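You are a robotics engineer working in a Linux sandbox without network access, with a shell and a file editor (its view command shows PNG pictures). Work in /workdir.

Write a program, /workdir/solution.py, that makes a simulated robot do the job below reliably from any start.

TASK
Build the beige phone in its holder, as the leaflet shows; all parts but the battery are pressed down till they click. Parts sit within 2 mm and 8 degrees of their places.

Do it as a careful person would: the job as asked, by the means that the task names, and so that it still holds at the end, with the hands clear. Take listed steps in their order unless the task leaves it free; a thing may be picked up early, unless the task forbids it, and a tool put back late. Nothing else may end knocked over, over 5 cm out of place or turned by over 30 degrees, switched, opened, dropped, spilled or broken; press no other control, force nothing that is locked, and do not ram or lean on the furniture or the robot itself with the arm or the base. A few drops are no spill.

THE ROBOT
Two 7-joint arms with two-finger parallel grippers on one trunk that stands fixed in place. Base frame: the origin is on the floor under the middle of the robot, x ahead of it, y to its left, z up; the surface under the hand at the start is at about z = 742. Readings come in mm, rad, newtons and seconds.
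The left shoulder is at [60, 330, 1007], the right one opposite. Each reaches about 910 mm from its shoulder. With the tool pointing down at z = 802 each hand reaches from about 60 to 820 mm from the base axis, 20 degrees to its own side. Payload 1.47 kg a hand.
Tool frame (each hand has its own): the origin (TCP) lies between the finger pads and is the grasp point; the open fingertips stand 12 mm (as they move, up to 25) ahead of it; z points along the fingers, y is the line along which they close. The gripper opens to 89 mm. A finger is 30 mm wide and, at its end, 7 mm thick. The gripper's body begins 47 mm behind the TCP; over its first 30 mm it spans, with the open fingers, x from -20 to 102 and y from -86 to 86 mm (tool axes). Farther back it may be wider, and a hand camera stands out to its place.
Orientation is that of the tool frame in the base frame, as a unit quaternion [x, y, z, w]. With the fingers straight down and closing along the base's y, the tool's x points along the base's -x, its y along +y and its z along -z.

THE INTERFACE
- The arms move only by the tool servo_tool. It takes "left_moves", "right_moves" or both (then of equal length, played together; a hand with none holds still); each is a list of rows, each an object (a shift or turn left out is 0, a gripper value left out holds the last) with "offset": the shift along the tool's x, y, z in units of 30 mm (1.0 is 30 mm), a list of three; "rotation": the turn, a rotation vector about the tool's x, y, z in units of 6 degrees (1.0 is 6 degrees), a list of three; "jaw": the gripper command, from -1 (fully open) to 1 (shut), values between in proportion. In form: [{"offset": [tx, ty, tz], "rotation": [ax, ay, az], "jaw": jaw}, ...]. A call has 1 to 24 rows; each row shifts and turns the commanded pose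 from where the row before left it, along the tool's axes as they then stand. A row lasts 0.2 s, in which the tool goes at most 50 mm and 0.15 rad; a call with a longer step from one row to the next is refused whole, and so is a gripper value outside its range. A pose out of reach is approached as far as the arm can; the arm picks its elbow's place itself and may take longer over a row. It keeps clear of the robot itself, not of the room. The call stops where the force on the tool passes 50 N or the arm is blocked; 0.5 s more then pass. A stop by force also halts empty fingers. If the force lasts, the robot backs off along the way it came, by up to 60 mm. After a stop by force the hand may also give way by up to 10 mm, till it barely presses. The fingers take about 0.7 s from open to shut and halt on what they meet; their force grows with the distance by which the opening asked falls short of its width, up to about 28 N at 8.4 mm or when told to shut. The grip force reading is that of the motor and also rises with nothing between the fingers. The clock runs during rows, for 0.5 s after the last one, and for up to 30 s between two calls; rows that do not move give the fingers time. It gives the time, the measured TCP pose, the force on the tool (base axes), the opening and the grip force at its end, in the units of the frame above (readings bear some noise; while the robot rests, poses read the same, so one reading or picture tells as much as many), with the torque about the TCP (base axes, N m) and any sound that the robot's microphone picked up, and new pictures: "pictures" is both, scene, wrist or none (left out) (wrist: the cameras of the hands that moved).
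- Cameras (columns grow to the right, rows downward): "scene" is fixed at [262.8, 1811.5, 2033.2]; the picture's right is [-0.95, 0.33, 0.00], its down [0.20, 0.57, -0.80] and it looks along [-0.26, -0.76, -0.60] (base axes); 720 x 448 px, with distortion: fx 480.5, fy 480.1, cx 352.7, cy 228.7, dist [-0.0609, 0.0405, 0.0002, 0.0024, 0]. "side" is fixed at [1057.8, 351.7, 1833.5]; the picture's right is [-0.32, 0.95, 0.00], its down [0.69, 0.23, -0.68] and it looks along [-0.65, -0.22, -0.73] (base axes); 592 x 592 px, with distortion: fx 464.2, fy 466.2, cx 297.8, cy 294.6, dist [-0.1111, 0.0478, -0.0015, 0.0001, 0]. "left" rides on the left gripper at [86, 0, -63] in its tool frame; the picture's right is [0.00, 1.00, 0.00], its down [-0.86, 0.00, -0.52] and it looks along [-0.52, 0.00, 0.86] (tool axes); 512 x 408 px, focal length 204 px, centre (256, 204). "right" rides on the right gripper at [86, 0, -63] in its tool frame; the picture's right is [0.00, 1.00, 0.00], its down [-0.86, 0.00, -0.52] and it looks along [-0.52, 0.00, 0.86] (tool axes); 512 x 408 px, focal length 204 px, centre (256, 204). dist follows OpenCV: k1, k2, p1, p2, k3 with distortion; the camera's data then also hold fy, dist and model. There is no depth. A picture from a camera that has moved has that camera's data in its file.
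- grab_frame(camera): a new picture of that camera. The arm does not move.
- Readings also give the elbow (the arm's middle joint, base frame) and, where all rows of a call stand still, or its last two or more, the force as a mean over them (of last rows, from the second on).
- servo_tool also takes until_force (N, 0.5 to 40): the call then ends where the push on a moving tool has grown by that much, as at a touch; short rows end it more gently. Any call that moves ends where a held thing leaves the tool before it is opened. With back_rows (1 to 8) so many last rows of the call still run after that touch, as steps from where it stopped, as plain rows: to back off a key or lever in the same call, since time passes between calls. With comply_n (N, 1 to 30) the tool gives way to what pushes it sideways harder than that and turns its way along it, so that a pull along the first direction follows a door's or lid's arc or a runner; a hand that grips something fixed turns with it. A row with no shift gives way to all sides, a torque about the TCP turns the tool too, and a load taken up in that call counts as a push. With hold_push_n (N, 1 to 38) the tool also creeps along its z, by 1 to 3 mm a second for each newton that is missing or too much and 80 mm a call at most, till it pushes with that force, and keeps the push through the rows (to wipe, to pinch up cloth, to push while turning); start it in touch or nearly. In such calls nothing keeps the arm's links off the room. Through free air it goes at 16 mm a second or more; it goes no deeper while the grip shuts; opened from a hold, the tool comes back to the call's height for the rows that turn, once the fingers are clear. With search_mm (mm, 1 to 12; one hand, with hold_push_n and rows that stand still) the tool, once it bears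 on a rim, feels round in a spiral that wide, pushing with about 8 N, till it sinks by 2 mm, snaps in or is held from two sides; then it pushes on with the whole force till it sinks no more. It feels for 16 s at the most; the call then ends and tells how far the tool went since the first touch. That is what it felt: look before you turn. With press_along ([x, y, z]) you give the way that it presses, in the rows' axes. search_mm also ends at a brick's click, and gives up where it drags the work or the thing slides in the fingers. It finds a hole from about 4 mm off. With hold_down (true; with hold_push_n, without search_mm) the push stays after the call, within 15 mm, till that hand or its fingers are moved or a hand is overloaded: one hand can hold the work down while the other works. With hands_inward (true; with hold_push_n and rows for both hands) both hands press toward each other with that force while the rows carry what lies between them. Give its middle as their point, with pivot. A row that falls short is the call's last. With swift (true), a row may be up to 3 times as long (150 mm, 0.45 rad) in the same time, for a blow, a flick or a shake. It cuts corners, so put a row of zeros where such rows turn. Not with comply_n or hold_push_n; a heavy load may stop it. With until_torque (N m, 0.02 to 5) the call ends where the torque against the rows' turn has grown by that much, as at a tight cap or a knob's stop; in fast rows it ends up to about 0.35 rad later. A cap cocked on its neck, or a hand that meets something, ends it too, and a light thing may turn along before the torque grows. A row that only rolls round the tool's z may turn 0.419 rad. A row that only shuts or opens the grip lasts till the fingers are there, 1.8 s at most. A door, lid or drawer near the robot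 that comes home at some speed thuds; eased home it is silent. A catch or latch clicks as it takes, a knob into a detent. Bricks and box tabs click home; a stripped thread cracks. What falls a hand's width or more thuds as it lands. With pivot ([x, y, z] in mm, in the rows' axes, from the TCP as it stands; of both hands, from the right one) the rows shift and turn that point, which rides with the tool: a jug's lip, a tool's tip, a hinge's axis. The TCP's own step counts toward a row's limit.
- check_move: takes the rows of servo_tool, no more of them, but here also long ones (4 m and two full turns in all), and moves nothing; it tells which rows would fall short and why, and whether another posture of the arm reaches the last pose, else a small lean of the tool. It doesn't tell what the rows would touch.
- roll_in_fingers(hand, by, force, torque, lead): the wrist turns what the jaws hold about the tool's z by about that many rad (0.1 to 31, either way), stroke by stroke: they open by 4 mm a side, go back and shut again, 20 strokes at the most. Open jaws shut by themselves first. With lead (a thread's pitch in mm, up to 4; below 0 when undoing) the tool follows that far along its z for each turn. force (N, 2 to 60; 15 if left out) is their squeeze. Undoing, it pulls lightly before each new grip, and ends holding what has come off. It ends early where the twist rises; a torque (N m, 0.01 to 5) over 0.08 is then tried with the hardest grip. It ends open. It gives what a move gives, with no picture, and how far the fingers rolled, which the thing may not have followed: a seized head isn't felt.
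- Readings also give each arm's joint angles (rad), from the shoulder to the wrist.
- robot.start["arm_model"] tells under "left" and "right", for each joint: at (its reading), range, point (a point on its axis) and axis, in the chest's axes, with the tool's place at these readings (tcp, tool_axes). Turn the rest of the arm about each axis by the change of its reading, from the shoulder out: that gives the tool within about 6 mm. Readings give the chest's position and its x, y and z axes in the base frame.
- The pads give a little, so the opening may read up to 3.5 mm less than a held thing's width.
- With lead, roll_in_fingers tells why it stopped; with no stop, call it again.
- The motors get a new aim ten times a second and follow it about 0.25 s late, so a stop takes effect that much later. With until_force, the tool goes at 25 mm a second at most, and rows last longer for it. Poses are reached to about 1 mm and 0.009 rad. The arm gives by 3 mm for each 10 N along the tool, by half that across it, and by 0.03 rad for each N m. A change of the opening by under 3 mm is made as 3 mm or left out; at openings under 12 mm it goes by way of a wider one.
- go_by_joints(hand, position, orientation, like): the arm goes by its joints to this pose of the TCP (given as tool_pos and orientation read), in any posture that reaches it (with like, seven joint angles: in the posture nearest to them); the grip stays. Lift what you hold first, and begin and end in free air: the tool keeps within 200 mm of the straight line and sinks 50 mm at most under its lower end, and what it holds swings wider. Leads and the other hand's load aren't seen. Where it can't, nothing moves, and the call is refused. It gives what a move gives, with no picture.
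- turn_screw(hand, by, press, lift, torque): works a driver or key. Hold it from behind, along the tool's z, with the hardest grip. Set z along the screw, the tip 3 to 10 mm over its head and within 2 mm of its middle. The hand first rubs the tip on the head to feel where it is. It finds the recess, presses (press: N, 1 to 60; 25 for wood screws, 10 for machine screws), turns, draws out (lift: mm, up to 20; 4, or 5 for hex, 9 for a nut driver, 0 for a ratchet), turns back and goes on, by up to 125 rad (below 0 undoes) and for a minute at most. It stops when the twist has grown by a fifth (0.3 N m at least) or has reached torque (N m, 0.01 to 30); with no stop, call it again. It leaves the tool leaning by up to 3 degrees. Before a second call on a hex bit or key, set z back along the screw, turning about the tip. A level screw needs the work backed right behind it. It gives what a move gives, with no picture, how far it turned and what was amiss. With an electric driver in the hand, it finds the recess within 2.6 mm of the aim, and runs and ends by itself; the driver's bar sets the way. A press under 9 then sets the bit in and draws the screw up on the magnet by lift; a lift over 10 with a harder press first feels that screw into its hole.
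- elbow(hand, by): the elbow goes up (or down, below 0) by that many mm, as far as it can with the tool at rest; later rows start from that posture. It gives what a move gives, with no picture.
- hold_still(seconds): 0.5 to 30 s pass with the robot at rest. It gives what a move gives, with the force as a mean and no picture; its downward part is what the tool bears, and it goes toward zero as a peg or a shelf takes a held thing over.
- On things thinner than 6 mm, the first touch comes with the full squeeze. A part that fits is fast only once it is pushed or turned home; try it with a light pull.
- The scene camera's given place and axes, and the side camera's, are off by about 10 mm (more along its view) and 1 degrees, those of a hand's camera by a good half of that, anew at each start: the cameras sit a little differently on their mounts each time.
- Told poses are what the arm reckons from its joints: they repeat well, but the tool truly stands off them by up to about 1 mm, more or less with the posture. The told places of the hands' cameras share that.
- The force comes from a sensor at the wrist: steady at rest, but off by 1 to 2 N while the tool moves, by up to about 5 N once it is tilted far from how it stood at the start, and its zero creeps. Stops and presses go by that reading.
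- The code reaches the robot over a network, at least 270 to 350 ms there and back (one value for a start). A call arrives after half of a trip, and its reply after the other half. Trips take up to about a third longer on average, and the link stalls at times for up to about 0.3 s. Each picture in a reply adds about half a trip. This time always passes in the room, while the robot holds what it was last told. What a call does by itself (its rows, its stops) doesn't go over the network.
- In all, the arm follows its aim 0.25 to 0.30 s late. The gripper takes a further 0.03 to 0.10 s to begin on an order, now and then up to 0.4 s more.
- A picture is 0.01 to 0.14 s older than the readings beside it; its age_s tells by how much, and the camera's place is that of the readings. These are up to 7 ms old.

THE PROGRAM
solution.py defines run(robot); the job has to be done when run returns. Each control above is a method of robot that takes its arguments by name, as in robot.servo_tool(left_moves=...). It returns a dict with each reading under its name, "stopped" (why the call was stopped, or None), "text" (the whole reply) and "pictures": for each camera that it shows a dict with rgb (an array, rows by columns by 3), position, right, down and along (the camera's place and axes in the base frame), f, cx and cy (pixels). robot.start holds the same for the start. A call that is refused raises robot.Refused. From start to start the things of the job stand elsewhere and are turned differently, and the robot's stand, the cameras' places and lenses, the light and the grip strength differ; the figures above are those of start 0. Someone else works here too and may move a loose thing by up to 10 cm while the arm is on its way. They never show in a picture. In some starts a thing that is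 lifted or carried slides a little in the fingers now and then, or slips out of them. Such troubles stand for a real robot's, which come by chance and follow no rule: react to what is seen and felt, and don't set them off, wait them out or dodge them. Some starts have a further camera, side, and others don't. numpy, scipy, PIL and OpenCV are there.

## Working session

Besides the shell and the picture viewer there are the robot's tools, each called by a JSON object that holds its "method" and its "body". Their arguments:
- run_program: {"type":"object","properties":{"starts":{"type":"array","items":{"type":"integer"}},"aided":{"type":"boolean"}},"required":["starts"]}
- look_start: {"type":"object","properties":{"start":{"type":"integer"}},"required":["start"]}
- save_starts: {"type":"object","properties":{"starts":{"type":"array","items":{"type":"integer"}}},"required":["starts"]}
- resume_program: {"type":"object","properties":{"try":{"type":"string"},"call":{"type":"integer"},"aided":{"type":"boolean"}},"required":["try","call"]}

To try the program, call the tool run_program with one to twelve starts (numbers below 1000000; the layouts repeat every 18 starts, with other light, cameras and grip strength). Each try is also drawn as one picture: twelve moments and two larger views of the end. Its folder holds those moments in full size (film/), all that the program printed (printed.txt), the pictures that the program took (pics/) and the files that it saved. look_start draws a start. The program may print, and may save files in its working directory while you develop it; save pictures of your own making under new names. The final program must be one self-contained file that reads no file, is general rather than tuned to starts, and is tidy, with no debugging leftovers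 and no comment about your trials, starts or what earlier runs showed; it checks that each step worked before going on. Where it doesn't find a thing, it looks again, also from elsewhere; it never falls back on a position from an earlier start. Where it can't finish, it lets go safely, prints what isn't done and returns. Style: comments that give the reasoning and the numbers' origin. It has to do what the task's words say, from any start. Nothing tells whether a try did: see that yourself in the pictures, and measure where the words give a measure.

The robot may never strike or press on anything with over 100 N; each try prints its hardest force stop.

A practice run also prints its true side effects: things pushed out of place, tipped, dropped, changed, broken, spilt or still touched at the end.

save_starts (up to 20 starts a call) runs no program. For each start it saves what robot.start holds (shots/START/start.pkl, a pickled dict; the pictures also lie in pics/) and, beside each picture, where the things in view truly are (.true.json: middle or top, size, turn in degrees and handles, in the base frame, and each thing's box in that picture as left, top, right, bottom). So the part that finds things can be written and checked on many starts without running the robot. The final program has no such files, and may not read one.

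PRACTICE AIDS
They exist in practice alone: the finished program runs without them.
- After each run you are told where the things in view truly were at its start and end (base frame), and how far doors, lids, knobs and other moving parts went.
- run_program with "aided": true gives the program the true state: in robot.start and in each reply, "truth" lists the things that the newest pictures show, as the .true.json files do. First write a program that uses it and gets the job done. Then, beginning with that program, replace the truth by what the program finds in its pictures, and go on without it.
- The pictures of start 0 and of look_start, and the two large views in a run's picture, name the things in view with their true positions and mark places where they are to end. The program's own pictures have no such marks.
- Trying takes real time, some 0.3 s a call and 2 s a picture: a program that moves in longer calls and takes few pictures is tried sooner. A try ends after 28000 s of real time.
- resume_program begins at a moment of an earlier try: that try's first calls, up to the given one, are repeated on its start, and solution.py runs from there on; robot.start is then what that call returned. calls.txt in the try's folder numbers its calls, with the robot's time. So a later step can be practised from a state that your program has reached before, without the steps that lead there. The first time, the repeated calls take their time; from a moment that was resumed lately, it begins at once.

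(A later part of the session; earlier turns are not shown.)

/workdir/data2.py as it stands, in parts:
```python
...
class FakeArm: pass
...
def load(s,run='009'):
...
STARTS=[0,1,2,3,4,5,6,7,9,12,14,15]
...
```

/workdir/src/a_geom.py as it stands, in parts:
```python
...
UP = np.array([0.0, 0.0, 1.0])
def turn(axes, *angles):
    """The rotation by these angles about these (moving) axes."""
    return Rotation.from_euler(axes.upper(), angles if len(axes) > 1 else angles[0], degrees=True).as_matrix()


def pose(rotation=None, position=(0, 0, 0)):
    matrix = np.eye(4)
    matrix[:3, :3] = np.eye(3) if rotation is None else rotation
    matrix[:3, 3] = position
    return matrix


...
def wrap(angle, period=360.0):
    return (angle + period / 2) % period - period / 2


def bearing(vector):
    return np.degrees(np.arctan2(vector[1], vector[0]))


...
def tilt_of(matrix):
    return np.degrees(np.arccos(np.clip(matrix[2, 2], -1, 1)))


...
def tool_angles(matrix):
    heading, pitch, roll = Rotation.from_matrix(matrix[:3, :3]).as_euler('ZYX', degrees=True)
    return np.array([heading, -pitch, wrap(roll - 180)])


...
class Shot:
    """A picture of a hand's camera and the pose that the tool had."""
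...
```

```bash
cd /workdir && cat exp_common.py data2.py t14.py t16.py t15.py; ls runs start0 start0/pics
```

```text
import pickle, time
NAMES=list(POCKETS)+['flex cable','upper cover','lower cover','back shell','camera window']
def view_pose(arm, point, height, heading, own=0, floor=45):
    """A pose with the camera `height` above the point, leaning out as far as the reach asks."""
    out = towards(arm.outward(point))
    for back, lean in [(0, lean) for lean in range(0, 31, 3)] + [(back, 30) for back in range(10, 400, 10)]:
        rotation = Rotation.from_rotvec(np.cross(out, UP) * lean, degrees=True).as_matrix() @ tool_turn(heading, own)
        tool = pose(rotation, point + height * UP - back * out - rotation @ CAMERA_MOUNT[:3, 3])
        tool = shifted(tool, UP * max(0, TABLE + floor - hand_outline(tool, FULL_OPENING)[:, 2].min()))
        if arm.spare_reach(tool) > 0:
            break
    return tool
def park(arm):
    side = np.sign(arm.shoulder[1])
    arm.travel(pose(tool_turn(10 * side), arm.shoulder + (270, 70 * side, 30)), TABLE + 150, FULL_OPENING)
def run(robot):
    import contextlib,traceback
    np.set_printoptions(precision=2,suppress=True,linewidth=200)
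    with open('out.txt','w') as f, contextlib.redirect_stdout(f):
        try: run2(robot)
        except Exception: traceback.print_exc(file=f)
        pickle.dump((LOG,CAL),open('log.pkl','wb'))
LOG=[];CAL={};T={}
def keep(a,tag):
    s=a.look(); LOG.append(dict(tag=tag,side=a.side,pic=a.reply['pictures'][a.side],opening=a.opening,truth=a.reply.get('truth'),joints=a.joints)); T.update({t['name']:t for t in a.reply.get('truth') or []}); return s
def calibrate(a,frame):
    shots=[];ms=[];yaw=bearing(frame[:3,0]);c=frame[:3,3]
    for tw,ahead,aside,lean in ((-120,45,40,0),(-50,10,-30,25),(0,45,50,0),(0,45,-50,0),(60,10,30,25),(120,45,-40,0)):
        hd=a.outward(c)+tw*np.sign(a.shoulder[1])
        a.travel(view_pose(a,c+ahead*towards(hd)+aside*towards(hd+90),110,hd,lean),TABLE+60)
        shots.append(keep(a,'cal')); ms.append(match_frame(shots[-1],c,30,yaw+np.arange(-6,7,1.5),(.88,.92,.96,1,1.04,1.08,1.12)))
    q=fit_frame(a,shots,ms); print('q',round(q,2)); CAL[a.side]=(a.mount,a.phone)
def begin(robot):
    arms=[Arm(robot,h) for h in ('left','right')]; T.update({t['name']:t for t in robot.start['truth']})
    m=find_mat([a.shot for a in arms])
    return arms,max([match_frame(a.shot,m,120,range(-180,180,4),(1,)) for a in arms],key=lambda b:b[0])[1]
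def jaw(w): return float(np.clip(1-2*w/FULL_OPENING,-1,1))
def tip(a): return carry(a.tool,(0,0,tip_depth(a.opening)))
def say(a,tag,text=False):
    r=a.reply; print(tag,'tip',carry(inverse(a.phone),tip(a)),'ang',tool_angles(a.tool),'F',a.force,'w',a.opening,'g',r[a.side+'_finger_force'],'t',r['time_s'],r['stopped'],{k:v for k,v in r.items() if k.split('_')[0] not in('left','right','text','pictures','truth','time','stopped','chest position','chest axes')})
    if text: print(r['text'])
def resume(robot,run):
    st=pickle.load(open(f'/workdir/shots/{run.split("start")[1]}/start.pkl','rb')); cal=pickle.load(open(f'/workdir/runs/{run}/log.pkl','rb'))[1]
    now=robot.start; print(list(now))
    class R:
        start=st
    arms=[Arm(R,h) for h in ('left','right')]
    for a in arms:
        a.robot=robot; a.note(now)
        if a.side in cal: a.mount,a.phone=CAL[a.side]=cal[a.side]
    return arms
def say(a,tag,text=False):
    r=a.reply; F=a.force@a.phone[:3,:3]
    print(tag,'tip',carry(inverse(a.phone),tip(a)),'ang',tool_angles(inverse(a.phone)@a.tool),'F',F,'w',a.opening,'t',r['time_s'],(r['stopped'] or '')[:18],{k:v for k,v in r.items() if k.split('_')[0] not in('left','right','text','pictures','truth','time','stopped','chest position','chest axes') and 'joints allow' not in k and not k.startswith('stopped')} or '')
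    if text: print(r['text'])
_note=Arm.note
def note(self,reply):
    if reply.get('heard'): print('   HEARD',reply['heard'],reply['time_s'])
    return _note(self,reply)
Arm.note=note
def straight(a,goal):
    p0,R0=a.tool[:3,3],a.tool[:3,:3]; rv=Rotation.from_matrix(R0.T@goal[:3,:3]).as_rotvec(); d=goal[:3,3]-p0
    n=max(1,int(np.ceil(max(np.linalg.norm(d)/30,np.linalg.norm(rv)/.13)))); rows=[];R=R0
    for i in range(n):
        rows.append({'offset':(R.T@d/n/30).tolist(),'rotation':(np.degrees(rv)/n/6).tolist()}); R=R@Rotation.from_rotvec(rv/n).as_matrix()
    for i in range(0,n,24): a.servo(rows[i:i+24])
import pickle,glob,re,sys,time
for f in sorted(glob.glob('/workdir/src/[a-y]_*.py')): exec(compile(open(f).read(),f,'exec'))
np.set_printoptions(precision=2,suppress=True,linewidth=190)
class FakeArm: pass
REN={'new main board':'main board','new battery':'battery'}
def load(s,run='009'):
    log,cal=pickle.load(open(f'/workdir/runs/{run}_start{s}/log.pkl','rb'))
    arms={}
    for h,(m,p) in cal.items():
        a=arms[h]=FakeArm();a.mount=m;a.origin=shifted(p,(0,0,-25));a.side=h
    S=[];T={}
    for l in log:
        if l['side'] not in arms: continue
        sh=Shot(arms[l['side']],l['pic'],l['opening']);sh.tag=REN.get(l['tag'],l['tag']);T={**T,**{REN.get(t['name'],t['name']):t for t in l['truth'] or []}};sh.truth=T;S.append(sh)
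    for a in arms.values():
        v=[]
        for sh in [x for x in S if x.arm is a and x.tag=='cal']:
            p,d=draw(sh,[(BENCH,np.eye(4)),(hand_shape(sh.opening),sh.tool)]); v.append(sh.rgb[::2,::2][p==PAINT_NAMES.index('frame')])
        v=np.concatenate(v).astype(float); a.white=np.median(v[:,1:2]/np.maximum(v,1),0).astype(np.float32)
    return S,arms
def true_pose(t,origin):
    """flat pose from truth, phone coords (z from truth foot)"""
    P=inverse(origin)@pose(turn('z',t['yaw']),t['centre']); P[2,3]=t['foot_top_z'][0]-742; return P
STARTS=[0,1,2,3,4,5,6,7,9,12,14,15]
def outline(sh,things,k=3,im=None,col=(255,0,255)):
    big=FakeArm(); 
    import copy; b=copy.copy(sh); b.rgb=cv2.resize(sh.rgb,None,fx=k,fy=k,interpolation=cv2.INTER_CUBIC); b.focal=sh.focal*k; b.centre=(sh.centre+.5)*k-.5
    p,d=draw(b,things,None,1); e=(p!=np.roll(p,1,0))|(p!=np.roll(p,1,1))
    im=b.rgb.copy(); im[e]=col; return im
from data2 import *
cv2.setNumThreads(1)
PARTS={n:Part(n,PERIODS.get(n,360)) for n in SHAPES}
H=Heights([(BENCH,np.eye(4))]); bare=H.grown(-1)
ORDER=sorted(PARTS,key=lambda n:-PARTS[n].size[:2].prod())
def err(n,P,t,origin):
    T=inverse(origin)@pose(turn('z',t['yaw']),t['centre']); c=carry(P,(0,0,PARTS[n].size[2]/2)); per=PARTS[n].period
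    return np.linalg.norm((c-T[:3,3])[:2]),c[2]-(t['centre'][2]-742),wrap(bearing(P[:3,0])-bearing(T[:3,0]),per) if per else 0
def report(s,n,P,t,origin,d,tag=''):
    e=err(n,P,t,origin)
    bad=e[0]>2.5 or abs(tilt_of(P)-t['tilt'])>8 or (abs(e[2])>8 and t['tilt']<20)
    if bad or '-v' in sys.argv: print(f"{'!!' if bad else '  '}{s}{tag} {n:17s} at {P[:3,3].round()} err {e[0]:.1f} dz {e[1]:.1f} yaw {e[2]:.0f} tilt {tilt_of(P):.0f}/{t['tilt']} level {d[1]:.0f} lean {d[3]:.0f} ({tilt_of(d[2]):.0f})",flush=True)
def mk(n,views,known):
    things=[(SHAPES[m],P) for m,P in known.items() if m!=n]
    return Search(PARTS[n],views,things,bare,Heights(things,H).grown(1))
def survey(s):
    S,A=load(s); cal=[x for x in S if x.tag=='cal']; far=[x for x in S if x.tag in SHAPES and carry(inverse(x.arm.origin),x.truth[x.tag]['centre'])[1]>110][::2]
    views=[View(sh) for sh in S if sh.tag=='survey' or sh in cal[2:4] or sh in far]; T=[x for x in S if x.tag=='survey'][-1].truth; T={**S[-1].truth,**T}
    known={}; t0=time.time(); found={n:(None,14*PARTS[n].size[:2].prod(),None) for n in PARTS}; runs=0
    while found:
        n=max(found,key=lambda n:found[n][1]); P,sc,d=found[n]
        if P is None:
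            se=mk(n,views,known); r=se.run(); runs+=1; found[n]=(r[0],r[1],se.debug); continue
        known[n]=P; del found[n]; report(s,n,P,T[n],S[0].arm.origin,d)
        for m,(Q,sc,d) in found.items():
            if Q is not None and np.linalg.norm((P-Q)[:2,3])<(PARTS[n].size.max()+PARTS[m].size.max())/2+5: found[m]=(None,sc,None)
    print(s,'time',round(time.time()-t0),runs); pickle.dump(known,open(f'v/known{s}.pkl','wb'))
if __name__=='__main__':
    for s in [int(a) for a in sys.argv[1:] if a[0]!='-']: survey(s)
from t14 import *
import os
def close(s,names):
    S,A=load(s); known=pickle.load(open(f'v/known{s}.pkl','rb')); out=pickle.load(open(f'v/close{s}.pkl','rb')) if os.path.exists(f'v/close{s}.pkl') else {}
    for n in names:
        sh=[x for x in S if x.tag==n]
        if not sh: continue
        t=sh[-1].truth[n]; c=carry(inverse(sh[0].arm.origin),t['centre'])
        if np.abs(np.array(t['centre'])-sh[0].truth[n]['centre']).max()>1: sh=sh[-1:]
        kn={m:P for m,P in known.items() if m!=n and err(m,P,sh[-1].truth.get(m,t),sh[0].arm.origin)[0]<4}
        se=mk(n,[View(x) for x in sh],kn); r=se.run(c[:2]-15,c[:2]+15)
        if r is None: print(s,n,'none'); continue
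        report(s,n,r[0],t,sh[0].arm.origin,se.debug); out[n]=(r[0],[S.index(x) for x in sh],err(n,r[0],t,sh[0].arm.origin),t['tilt'],se.debug)
    pickle.dump(out,open(f'v/close{s}.pkl','wb'))
if __name__=='__main__':
    names=[a for a in sys.argv[1:] if a in PARTS] or ORDER
    for s in [int(a) for a in sys.argv[1:] if a.isdigit()]: close(s,names)
from t14 import *
def crop(sh,c,things,half=22,k=8,gam=.7):
    import copy
    p=sh.pixels(np.array(c,float)); d=np.linalg.norm(c-sh.camera[:3,3]); r=half*204/max(carry(inverse(sh.camera),c)[2],1); k=120/r
    M=np.array([[k,0,120-k*p[0]],[0,k,120-k*p[1]]]); b=copy.copy(sh)
    b.rgb=np.clip(255*(cv2.warpAffine(sh.rgb,M,(240,240),flags=cv2.INTER_CUBIC)/255.)**gam,0,255).astype(np.uint8); b.focal=sh.focal*k; b.centre=sh.centre*k+M[:,2]
    if not things: return b.rgb
    pt,dp=draw(b,things,None,1); e=(pt!=np.roll(pt,1,0))|(pt!=np.roll(pt,1,1)); im=b.rgb.copy(); im[e]=(255,0,255); return im
def sheet(rows,name='v/a.png'):
    w=max(len(r) for r in rows); cv2.imwrite(name,np.vstack([np.hstack(r+[r[0]*0]*(w-len(r))) for r in rows])[...,::-1])
if __name__=='__main__':
    rows=[]
    for a in sys.argv[1:]:
        s,n=a.split(':'); S,A=load(int(s)); T={**S[-1].truth,**[x for x in S if x.tag=='survey'][-1].truth}; c=carry(inverse(S[0].arm.origin),T[n]['centre'])
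        sv=sorted([x for x in S if x.tag in('survey','cal')],key=lambda x:np.linalg.norm(x.camera[:3,3]-c))[:5]
        rows.append([crop(x,c,[],PARTS[n].size.max()*.6+8) for x in sv+[x for x in S if x.tag==n][:3]])
    sheet(rows)
runs:
002_start12
003_start12
004_start12
005_start12
006_start12
007_start12
008_start0
008_start1
008_start2
008_start3
008_start5
008_start8
009_start0
009_start1
009_start12
009_start14
009_start15
009_start2
009_start3
009_start4
009_start5
009_start6
009_start7
009_start9
010_start12
011_start12
012_start12
013_start12
014_start12
015_start12
016_start13
016_start16

start0:
pics

start0/pics:
000_left.json
000_left.png
000_right.json
000_right.png
000_scene.json
000_scene.png
000_side.json
000_side.png
```

View /workdir/start0/pics/000_side.png

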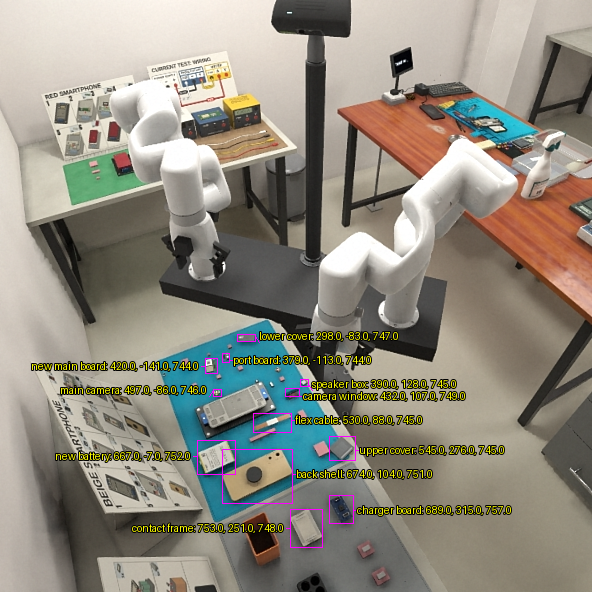

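```bash
cd /workdir && cat show_truth.py; python3 - <<'E'
import pickle,numpy as np
np.set_printoptions(precision=1,suppress=True,linewidth=170)
p=pickle.load(open('v/phones.pkl','rb'))
for k in sorted(p): print(k,p[k][:3,3],round(np.degrees(np.arctan2(p[k][1,0],p[k][0,0]))))
s=pickle.load(open('shots/0/start.pkl','rb'))
print(list(s)); print(s['arm_model']['left'])
E
cat exp4.py; ls v shots; cat runs/015_start12/printed.txt | tail -30
```

```text
import json,sys,glob
def truth(s):
    d={}
    for f in glob.glob(f'shots/{s}/pics/*.true.json'):
        for t in json.load(open(f))['things']:
            d[t['name']]=t
    return d
if __name__=='__main__':
  for s in sys.argv[1:]:
    print('--',s)
    for n,t in sorted(truth(s).items()):
        print(f"{n:20s}",t['centre'],t['size'],t['yaw'],t['tilt'],t['foot_top_z'],{k:v for k,v in t.items() if k not in('name','centre','size','yaw','tilt','foot_top_z','box')} or '')
0 [527.2 -16.3 767.6] -135
1 [667.7 124.  767.1] -135
2 [632.4 -52.9 767.1] -135
3 [631.9  88.  767.3] -135
4 [526.3 -17.3 767.4] -135
5 [668.2  53.9 767.3] -135
6 [561.7  18.4 766.9] -135
7 [632.4  88.4 767.5] -135
8 [701.  -60.8 767. ] -136
9 [597.   54.4 766.9] -135
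10 [585.5   8.5 767. ] -92
11 [596.8 -19.8 767. ] -136
12 [585.    9.8 767.5] -90
13 [525.6 -18.3 767. ] -135
14 [561.1 -53.6 767.6] -135
15 [667.3  52.8 767.3] -135
16 [595.3 -87.9 766.3] -135
17 [598.5  45.  767. ] -136
['stopped', 'text', 'time_s', 'left_tool_pos', 'left_orientation', 'left_force', 'left_torque', 'left_gripper_width', 'left_finger_force', 'left_joint angles', 'left_elbow', 'right_tool_pos', 'right_orientation', 'right_force', 'right_torque', 'right_gripper_width', 'right_finger_force', 'right_joint angles', 'right_elbow', 'chest position', 'chest axes', 'pictures', 'arm_model']
{'at': [1.36258, -0.39235, -0.96447, 2.18061, -0.34174, 1.21248, -2.57628], 'range': [[-3.05433, 3.05433], [-2.02458, 2.05949], [-3.05433, 3.05433], [-0.05236, 3.15905], [-3.05433, 3.05433], [-1.65806, 3.10669], [-3.05433, 3.05433]], 'point': [[60.0, 330.0, 0.0], [60.0, 330.0, 0.0], [36.8, 439.6, 270.7], [84.8, 421.5, 282.2], [392.1, 259.6, 230.5], [392.1, 259.6, 230.5], [456.5, 219.2, 133.5]], 'axis': [[0.0, 0.0, -1.0], [0.9784, 0.2068, 0.0], [0.0791, -0.3741, -0.924], [0.4005, 0.8607, -0.3142], [-0.7936, 0.4972, 0.3506], [0.5308, 0.8475, -0.0004], [0.0, 0.0005, 1.0]], 'slides': [False, False, False, False, False, False, False], 'tcp': [456.5, 219.2, -16.3], 'tool_axes': [[-1.0, -0.0058, 0.0], [-0.0058, 1.0, -0.0005], [0.0, -0.0005, -1.0]]}
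def run2(robot):
    arms,frame=begin(robot); L,a=arms
    park(L); calibrate(a,frame); frame=a.phone
    a.travel(pose(tool_turn(a.outward((400,-100,0))+150),(400,-100,900)),TABLE+80,88)
    for name in ('port board','new main board','earpiece','wide camera','headphone socket','vibration motor','front camera','main camera','speaker box','camera window','lower cover','flex cable','new battery','back shell','upper cover'):
        if name not in T: continue
        t=T[name]; p=np.array([*t['centre'][:2],TABLE]); 
        for h,d in ((0,55),(65,55),(65,110))[:3 if max(t['size'])>40 else 2]:
            R=turn('z',h)@turn('y',-45)@tool_turn(180)
            cam=p-(d+min(t['size'][:2])/2)*towards(h)+UP*46
            goal=pose(R,cam-R@[86,0,-63]); low=hand_outline(goal,88)[:,2].min(); 
            q=carry(inverse(frame),hand_outline(goal,88)); near=(abs(q[:,0])<70)&(abs(q[:,1])<120)
            goal=shifted(goal,UP*max(0,TABLE+12-low,(6-q[near,2]).max(initial=0)))
            straight(a,shifted(a.tool,UP*(840-a.tool[2,3]))); straight(a,shifted(goal,UP*(840-goal[2,3]))); straight(a,goal); keep(a,name); print(name,a.tool[:3,3]-goal[:3,3],a.reply['stopped'])
shots:
0
1
10
11
12
13
14
15
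16
17
2
3
4
5
6
7
8
9

v:
a.png
b.png
cal12.pkl
close0.pkl
close1.pkl
close12.pkl
close14.pkl
close15.pkl
close2.pkl
close3.pkl
close4.pkl
close5.pkl
close6.pkl
close7.pkl
close9.pkl
known0.pkl
known1.pkl
known12.pkl
known14.pkl
known15.pkl
known2.pkl
known3.pkl
known4.pkl
known5.pkl
known6.pkl
known7.pkl
known9.pkl
o2.txt
phones.pkl
```

```bash
cd /workdir && cat > t20.py <<'E'
from data2 import *
out=[]
for s in STARTS:
    log,cal=pickle.load(open(f'runs/009_start{s}/log.pkl','rb')); st=pickle.load(open(f'shots/{s}/start.pkl','rb'))
    for l in log:
        a=FakeArm(); T=Shot(a,l['pic'],l['opening']).tool_in_base
        sh=np.array(st['chest position'])+np.array(st['chest axes']).T@st['arm_model'][l['side']]['point'][0]
        fl=T[:3,3]-247*T[:3,2]-sh; r=np.hypot(*fl[:2]); o=np.r_[fl[:2]/r,0]; d=np.hypot(r-76,fl[2])
        slope=np.arccos(np.clip((d*d+351**2-297**2)/(2*d*351),-1,1))-np.arctan2(fl[2],r-76)+np.radians(12.7)
        f=o*np.cos(slope)-UP*np.sin(slope); loc=f@T[:3,:3]
        j=np.degrees(l['joints'])
        out.append((l['side']=='left',r,np.degrees(np.arccos(loc[2])),j[5],wrap(np.degrees(np.arctan2(loc[1],loc[0]))-j[6]),wrap(tool_angles(T)[0]-bearing(fl)-j[6]),j[6],j[4],tilt_of(T@pose(turn('x',180)))))
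out=np.array(out)
for side in (0,1):
  for lo,hi in ((150,300),(300,400),(400,500),(500,600),(600,720)):
    m=out[(out[:,0]==side)&(out[:,1]>lo)&(out[:,1]<=hi)]
    if len(m): print(side,lo,len(m),'bend-j6',np.percentile(m[:,2]-m[:,3],[2,50,98]),'precise',np.percentile(m[:,4],[2,50,98]),'simple',np.percentile(m[:,5],[2,50,98]),'j6',np.percentile(m[:,3],[2,50]))
E
python3 t20.py; head -c 1500 runs/015_start12/out.txt; ls runs/015_start12; tail -3 runs/015_start12/calls.txt | cut -c1-300
```

```text
0 300 23 bend-j6 [-12.33  -0.52   0.22] precise [-175.12  -60.49  168.47] simple [-175.27  -60.47  168.63] j6 [28.6  35.12]
0 400 60 bend-j6 [-23.93  -2.83   0.15] precise [-166.51  -38.73  175.53] simple [-166.54  -38.58  175.45] j6 [31.64 38.79]
0 500 94 bend-j6 [-21.92  -1.38   6.61] precise [-176.72   -9.97  178.44] simple [-170.22    3.89  178.55] j6 [32.31 46.35]
0 600 88 bend-j6 [-16.69  -0.67   4.6 ] precise [-162.49   -6.76  157.05] simple [-159.16   -6.77  154.92] j6 [42.   60.85]
1 150 1 bend-j6 [-3.57 -3.57 -3.57] precise [20.82 20.82 20.82] simple [21.05 21.05 21.05] j6 [31.91 31.91]
1 300 27 bend-j6 [-45.51  -3.68   0.31] precise [-51.24   7.86  42.46] simple [-51.21   7.88  42.06] j6 [28.67 35.81]
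1 400 119 bend-j6 [-46.37  -4.     0.52] precise [-50.63  13.11  40.52] simple [-50.07  14.1   40.6 ] j6 [30.85 40.91]
1 500 111 bend-j6 [-36.28  -5.68   5.38] precise [-42.36  15.11  51.8 ] simple [-42.69  15.99  35.26] j6 [32.17 49.79]
1 600 146 bend-j6 [-28.56  -4.01   1.55] precise [-33.83  10.8   27.39] simple [-33.82  10.83  25.55] j6 [34.84 62.28]
['stopped', 'text', 'time_s', 'left_tool_pos', 'left_orientation', 'left_force', 'left_mean force', 'left_torque', 'left_gripper_width', 'left_finger_force', 'left_joint angles', 'left_elbow', 'right_tool_pos', 'right_orientation', 'right_force', 'right_mean force', 'right_torque', 'right_gripper_width', 'right_finger_force', 'right_joint angles', 'right_elbow', "right joints allow a turn about the tool's z of", 'chest position', 'chest axes', 'truth', 'pictures', 'arm_model']
1.3 0 0 
     1.8  -0.1   4.8  -0.1 F  0.1   0.3   0.0
     1.9  -0.3   2.6  -0.1 F -0.1   0.2   0.2
     0.4  -0.2   1.8  -0.0 F -2.1   1.3   0.2
     0.7  -0.5   1.0  -0.0 F -2.5   0.9   0.4
     0.4  -0.2  -0.1  -0.1 F -2.5   0.8   0.6
     0.4  -0.2  -0.2  -0.0 F -2.5   0.4   1.9
2 0 0 
     2.8  -1.0   3.4  -0.2 F  0.1   0.1   0.0
     2.6  -1.1   1.1  -0.2 F  0.0   0.1   0.1
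     2.7  -1.0   0.4  -0.2 F  0.2   0.2   0.1
     2.7  -0.8   0.2  -0.2 F  0.2   0.2   1.2
     2.7  -0.8   0.2  -0.2 F  0.3  -0.0   2.7
     2.6  -0.8   0.2  -0.2 F  0.6  -0.8   4.0
2.7 0 0 
     3.1   0.1   4.6   0.1 F  0.2   0.4  -0.6
     2.3  -0.6   2.8   0.1 F  0.2   0.1  -0.1
     2.6  -0.3   1.7   0.1 F  0.0   0.1  -0.3
     2.7  -0.4   0.6   0.1 F  0.0   0.1  -0.1
     2.6  -0.3   0.2   0.1 F -0.2   0.2   1.2
     2.6  -0.3   0.2   0.1 F -0.2  -0.3   2.4
-2 0 0 
    -2.6   0.4   4.5   0.1 F  0.0   0.3   0.0
    -2.6   0.6   2.3   0.1 F -0.2   0.2  -0.1
    -2.5   0.6   1.5   0.1 F  0.0   0.2   0.0
    -2.4   0.5   0.calls.txt
film
film.png
log.pkl
out.txt
pics
printed.txt
solution.py
134 209.9 s servo_tool
135 211.1 s servo_tool
136 212.2 s servo_tool
```

```bash
cd /workdir && cat >> t20.py <<'E'
print()
for side in (0,1):
    m=out[out[:,0]==side]; sg=1 if side else -1
    tw=wrap(m[:,5]+m[:,6]); j=sg*m[:,6]
    for lo in range(-180,180,45):
        k=(tw>=lo)&(tw<lo+45)
        if k.sum(): print(side,lo,k.sum(),np.percentile(wrap(j[k]-tw[k]),[0,10,50,90,100]))
E
python3 t20.py | tail -17; grep -n "joints allow\|mean force" -r runs/01[0-5]_start12/out.txt | head -3 | cut -c1-400
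```

```text
1 400 119 bend-j6 [-46.37  -4.     0.52] precise [-50.63  13.11  40.52] simple [-50.07  14.1   40.6 ] j6 [30.85 40.91]
1 500 111 bend-j6 [-36.28  -5.68   5.38] precise [-42.36  15.11  51.8 ] simple [-42.69  15.99  35.26] j6 [32.17 49.79]
1 600 146 bend-j6 [-28.56  -4.01   1.55] precise [-33.83  10.8   27.39] simple [-33.82  10.83  25.55] j6 [34.84 62.28]

0 -180 4 [ 5.46  8.7  22.79 29.7  29.86]
0 -135 88 [-28.22   4.04  13.45  30.34  42.26]
0 -90 59 [-30.79  -1.31   9.36  26.26  35.26]
0 -45 72 [-36.45  -0.81   8.03  21.79  34.45]
0 0 18 [ 0.55  1.61 11.61 17.77 19.05]
0 45 12 [ 5.3   6.49 19.79 31.4  32.89]
0 90 12 [-9.01 -7.79 -2.73  6.37  8.39]
1 -135 16 [-19.67 -15.34  -4.81  14.97  25.06]
1 -90 119 [-46.3  -29.81 -10.41  42.3   51.58]
1 -45 122 [-34.12 -27.4  -12.55  34.48  50.62]
1 0 114 [-42.26 -33.84 -14.69  40.99  49.47]
1 45 21 [-37.2  -31.34 -23.61  11.42  45.34]
1 90 12 [-28.98 -26.78 -17.47  18.68  27.51]
runs/010_start12/out.txt:3:mat tip [ 79.14  49.89 -24.88] ang [100.14  -0.09  -0.07] F [-0.1 -0.2  0.5] w 28.0 g 0.2 t 46.1 stopped in row 8 (right hand): the force on the tool changed by as much as was asked; the commanded pose now lies on the row's line, as far along as the tool got {"right joints allow a turn about the tool's z of": [4.887, -2.094], 'stopped in row 8 (right hand)': "the force o
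runs/010_start12/out.txt:4:up tip [ 79.34  49.69 -22.9 ] ang [100.14  -0.09  -0.07] F [0.1 0.2 0.2] w 27.6 g 0.0 t 47.1 None {"right joints allow a turn about the tool's z of": [4.887, -2.094]}
runs/010_start12/out.txt:5:grip tip [ 78.91  50.8  -20.51] ang [100.14  -0.1   -0.23] F [ 0.1 -0.1  2.9] w 0.0 g 22.2 t 49.7 None {"right joints allow a turn about the tool's z of": [4.887, -2.094]}
```

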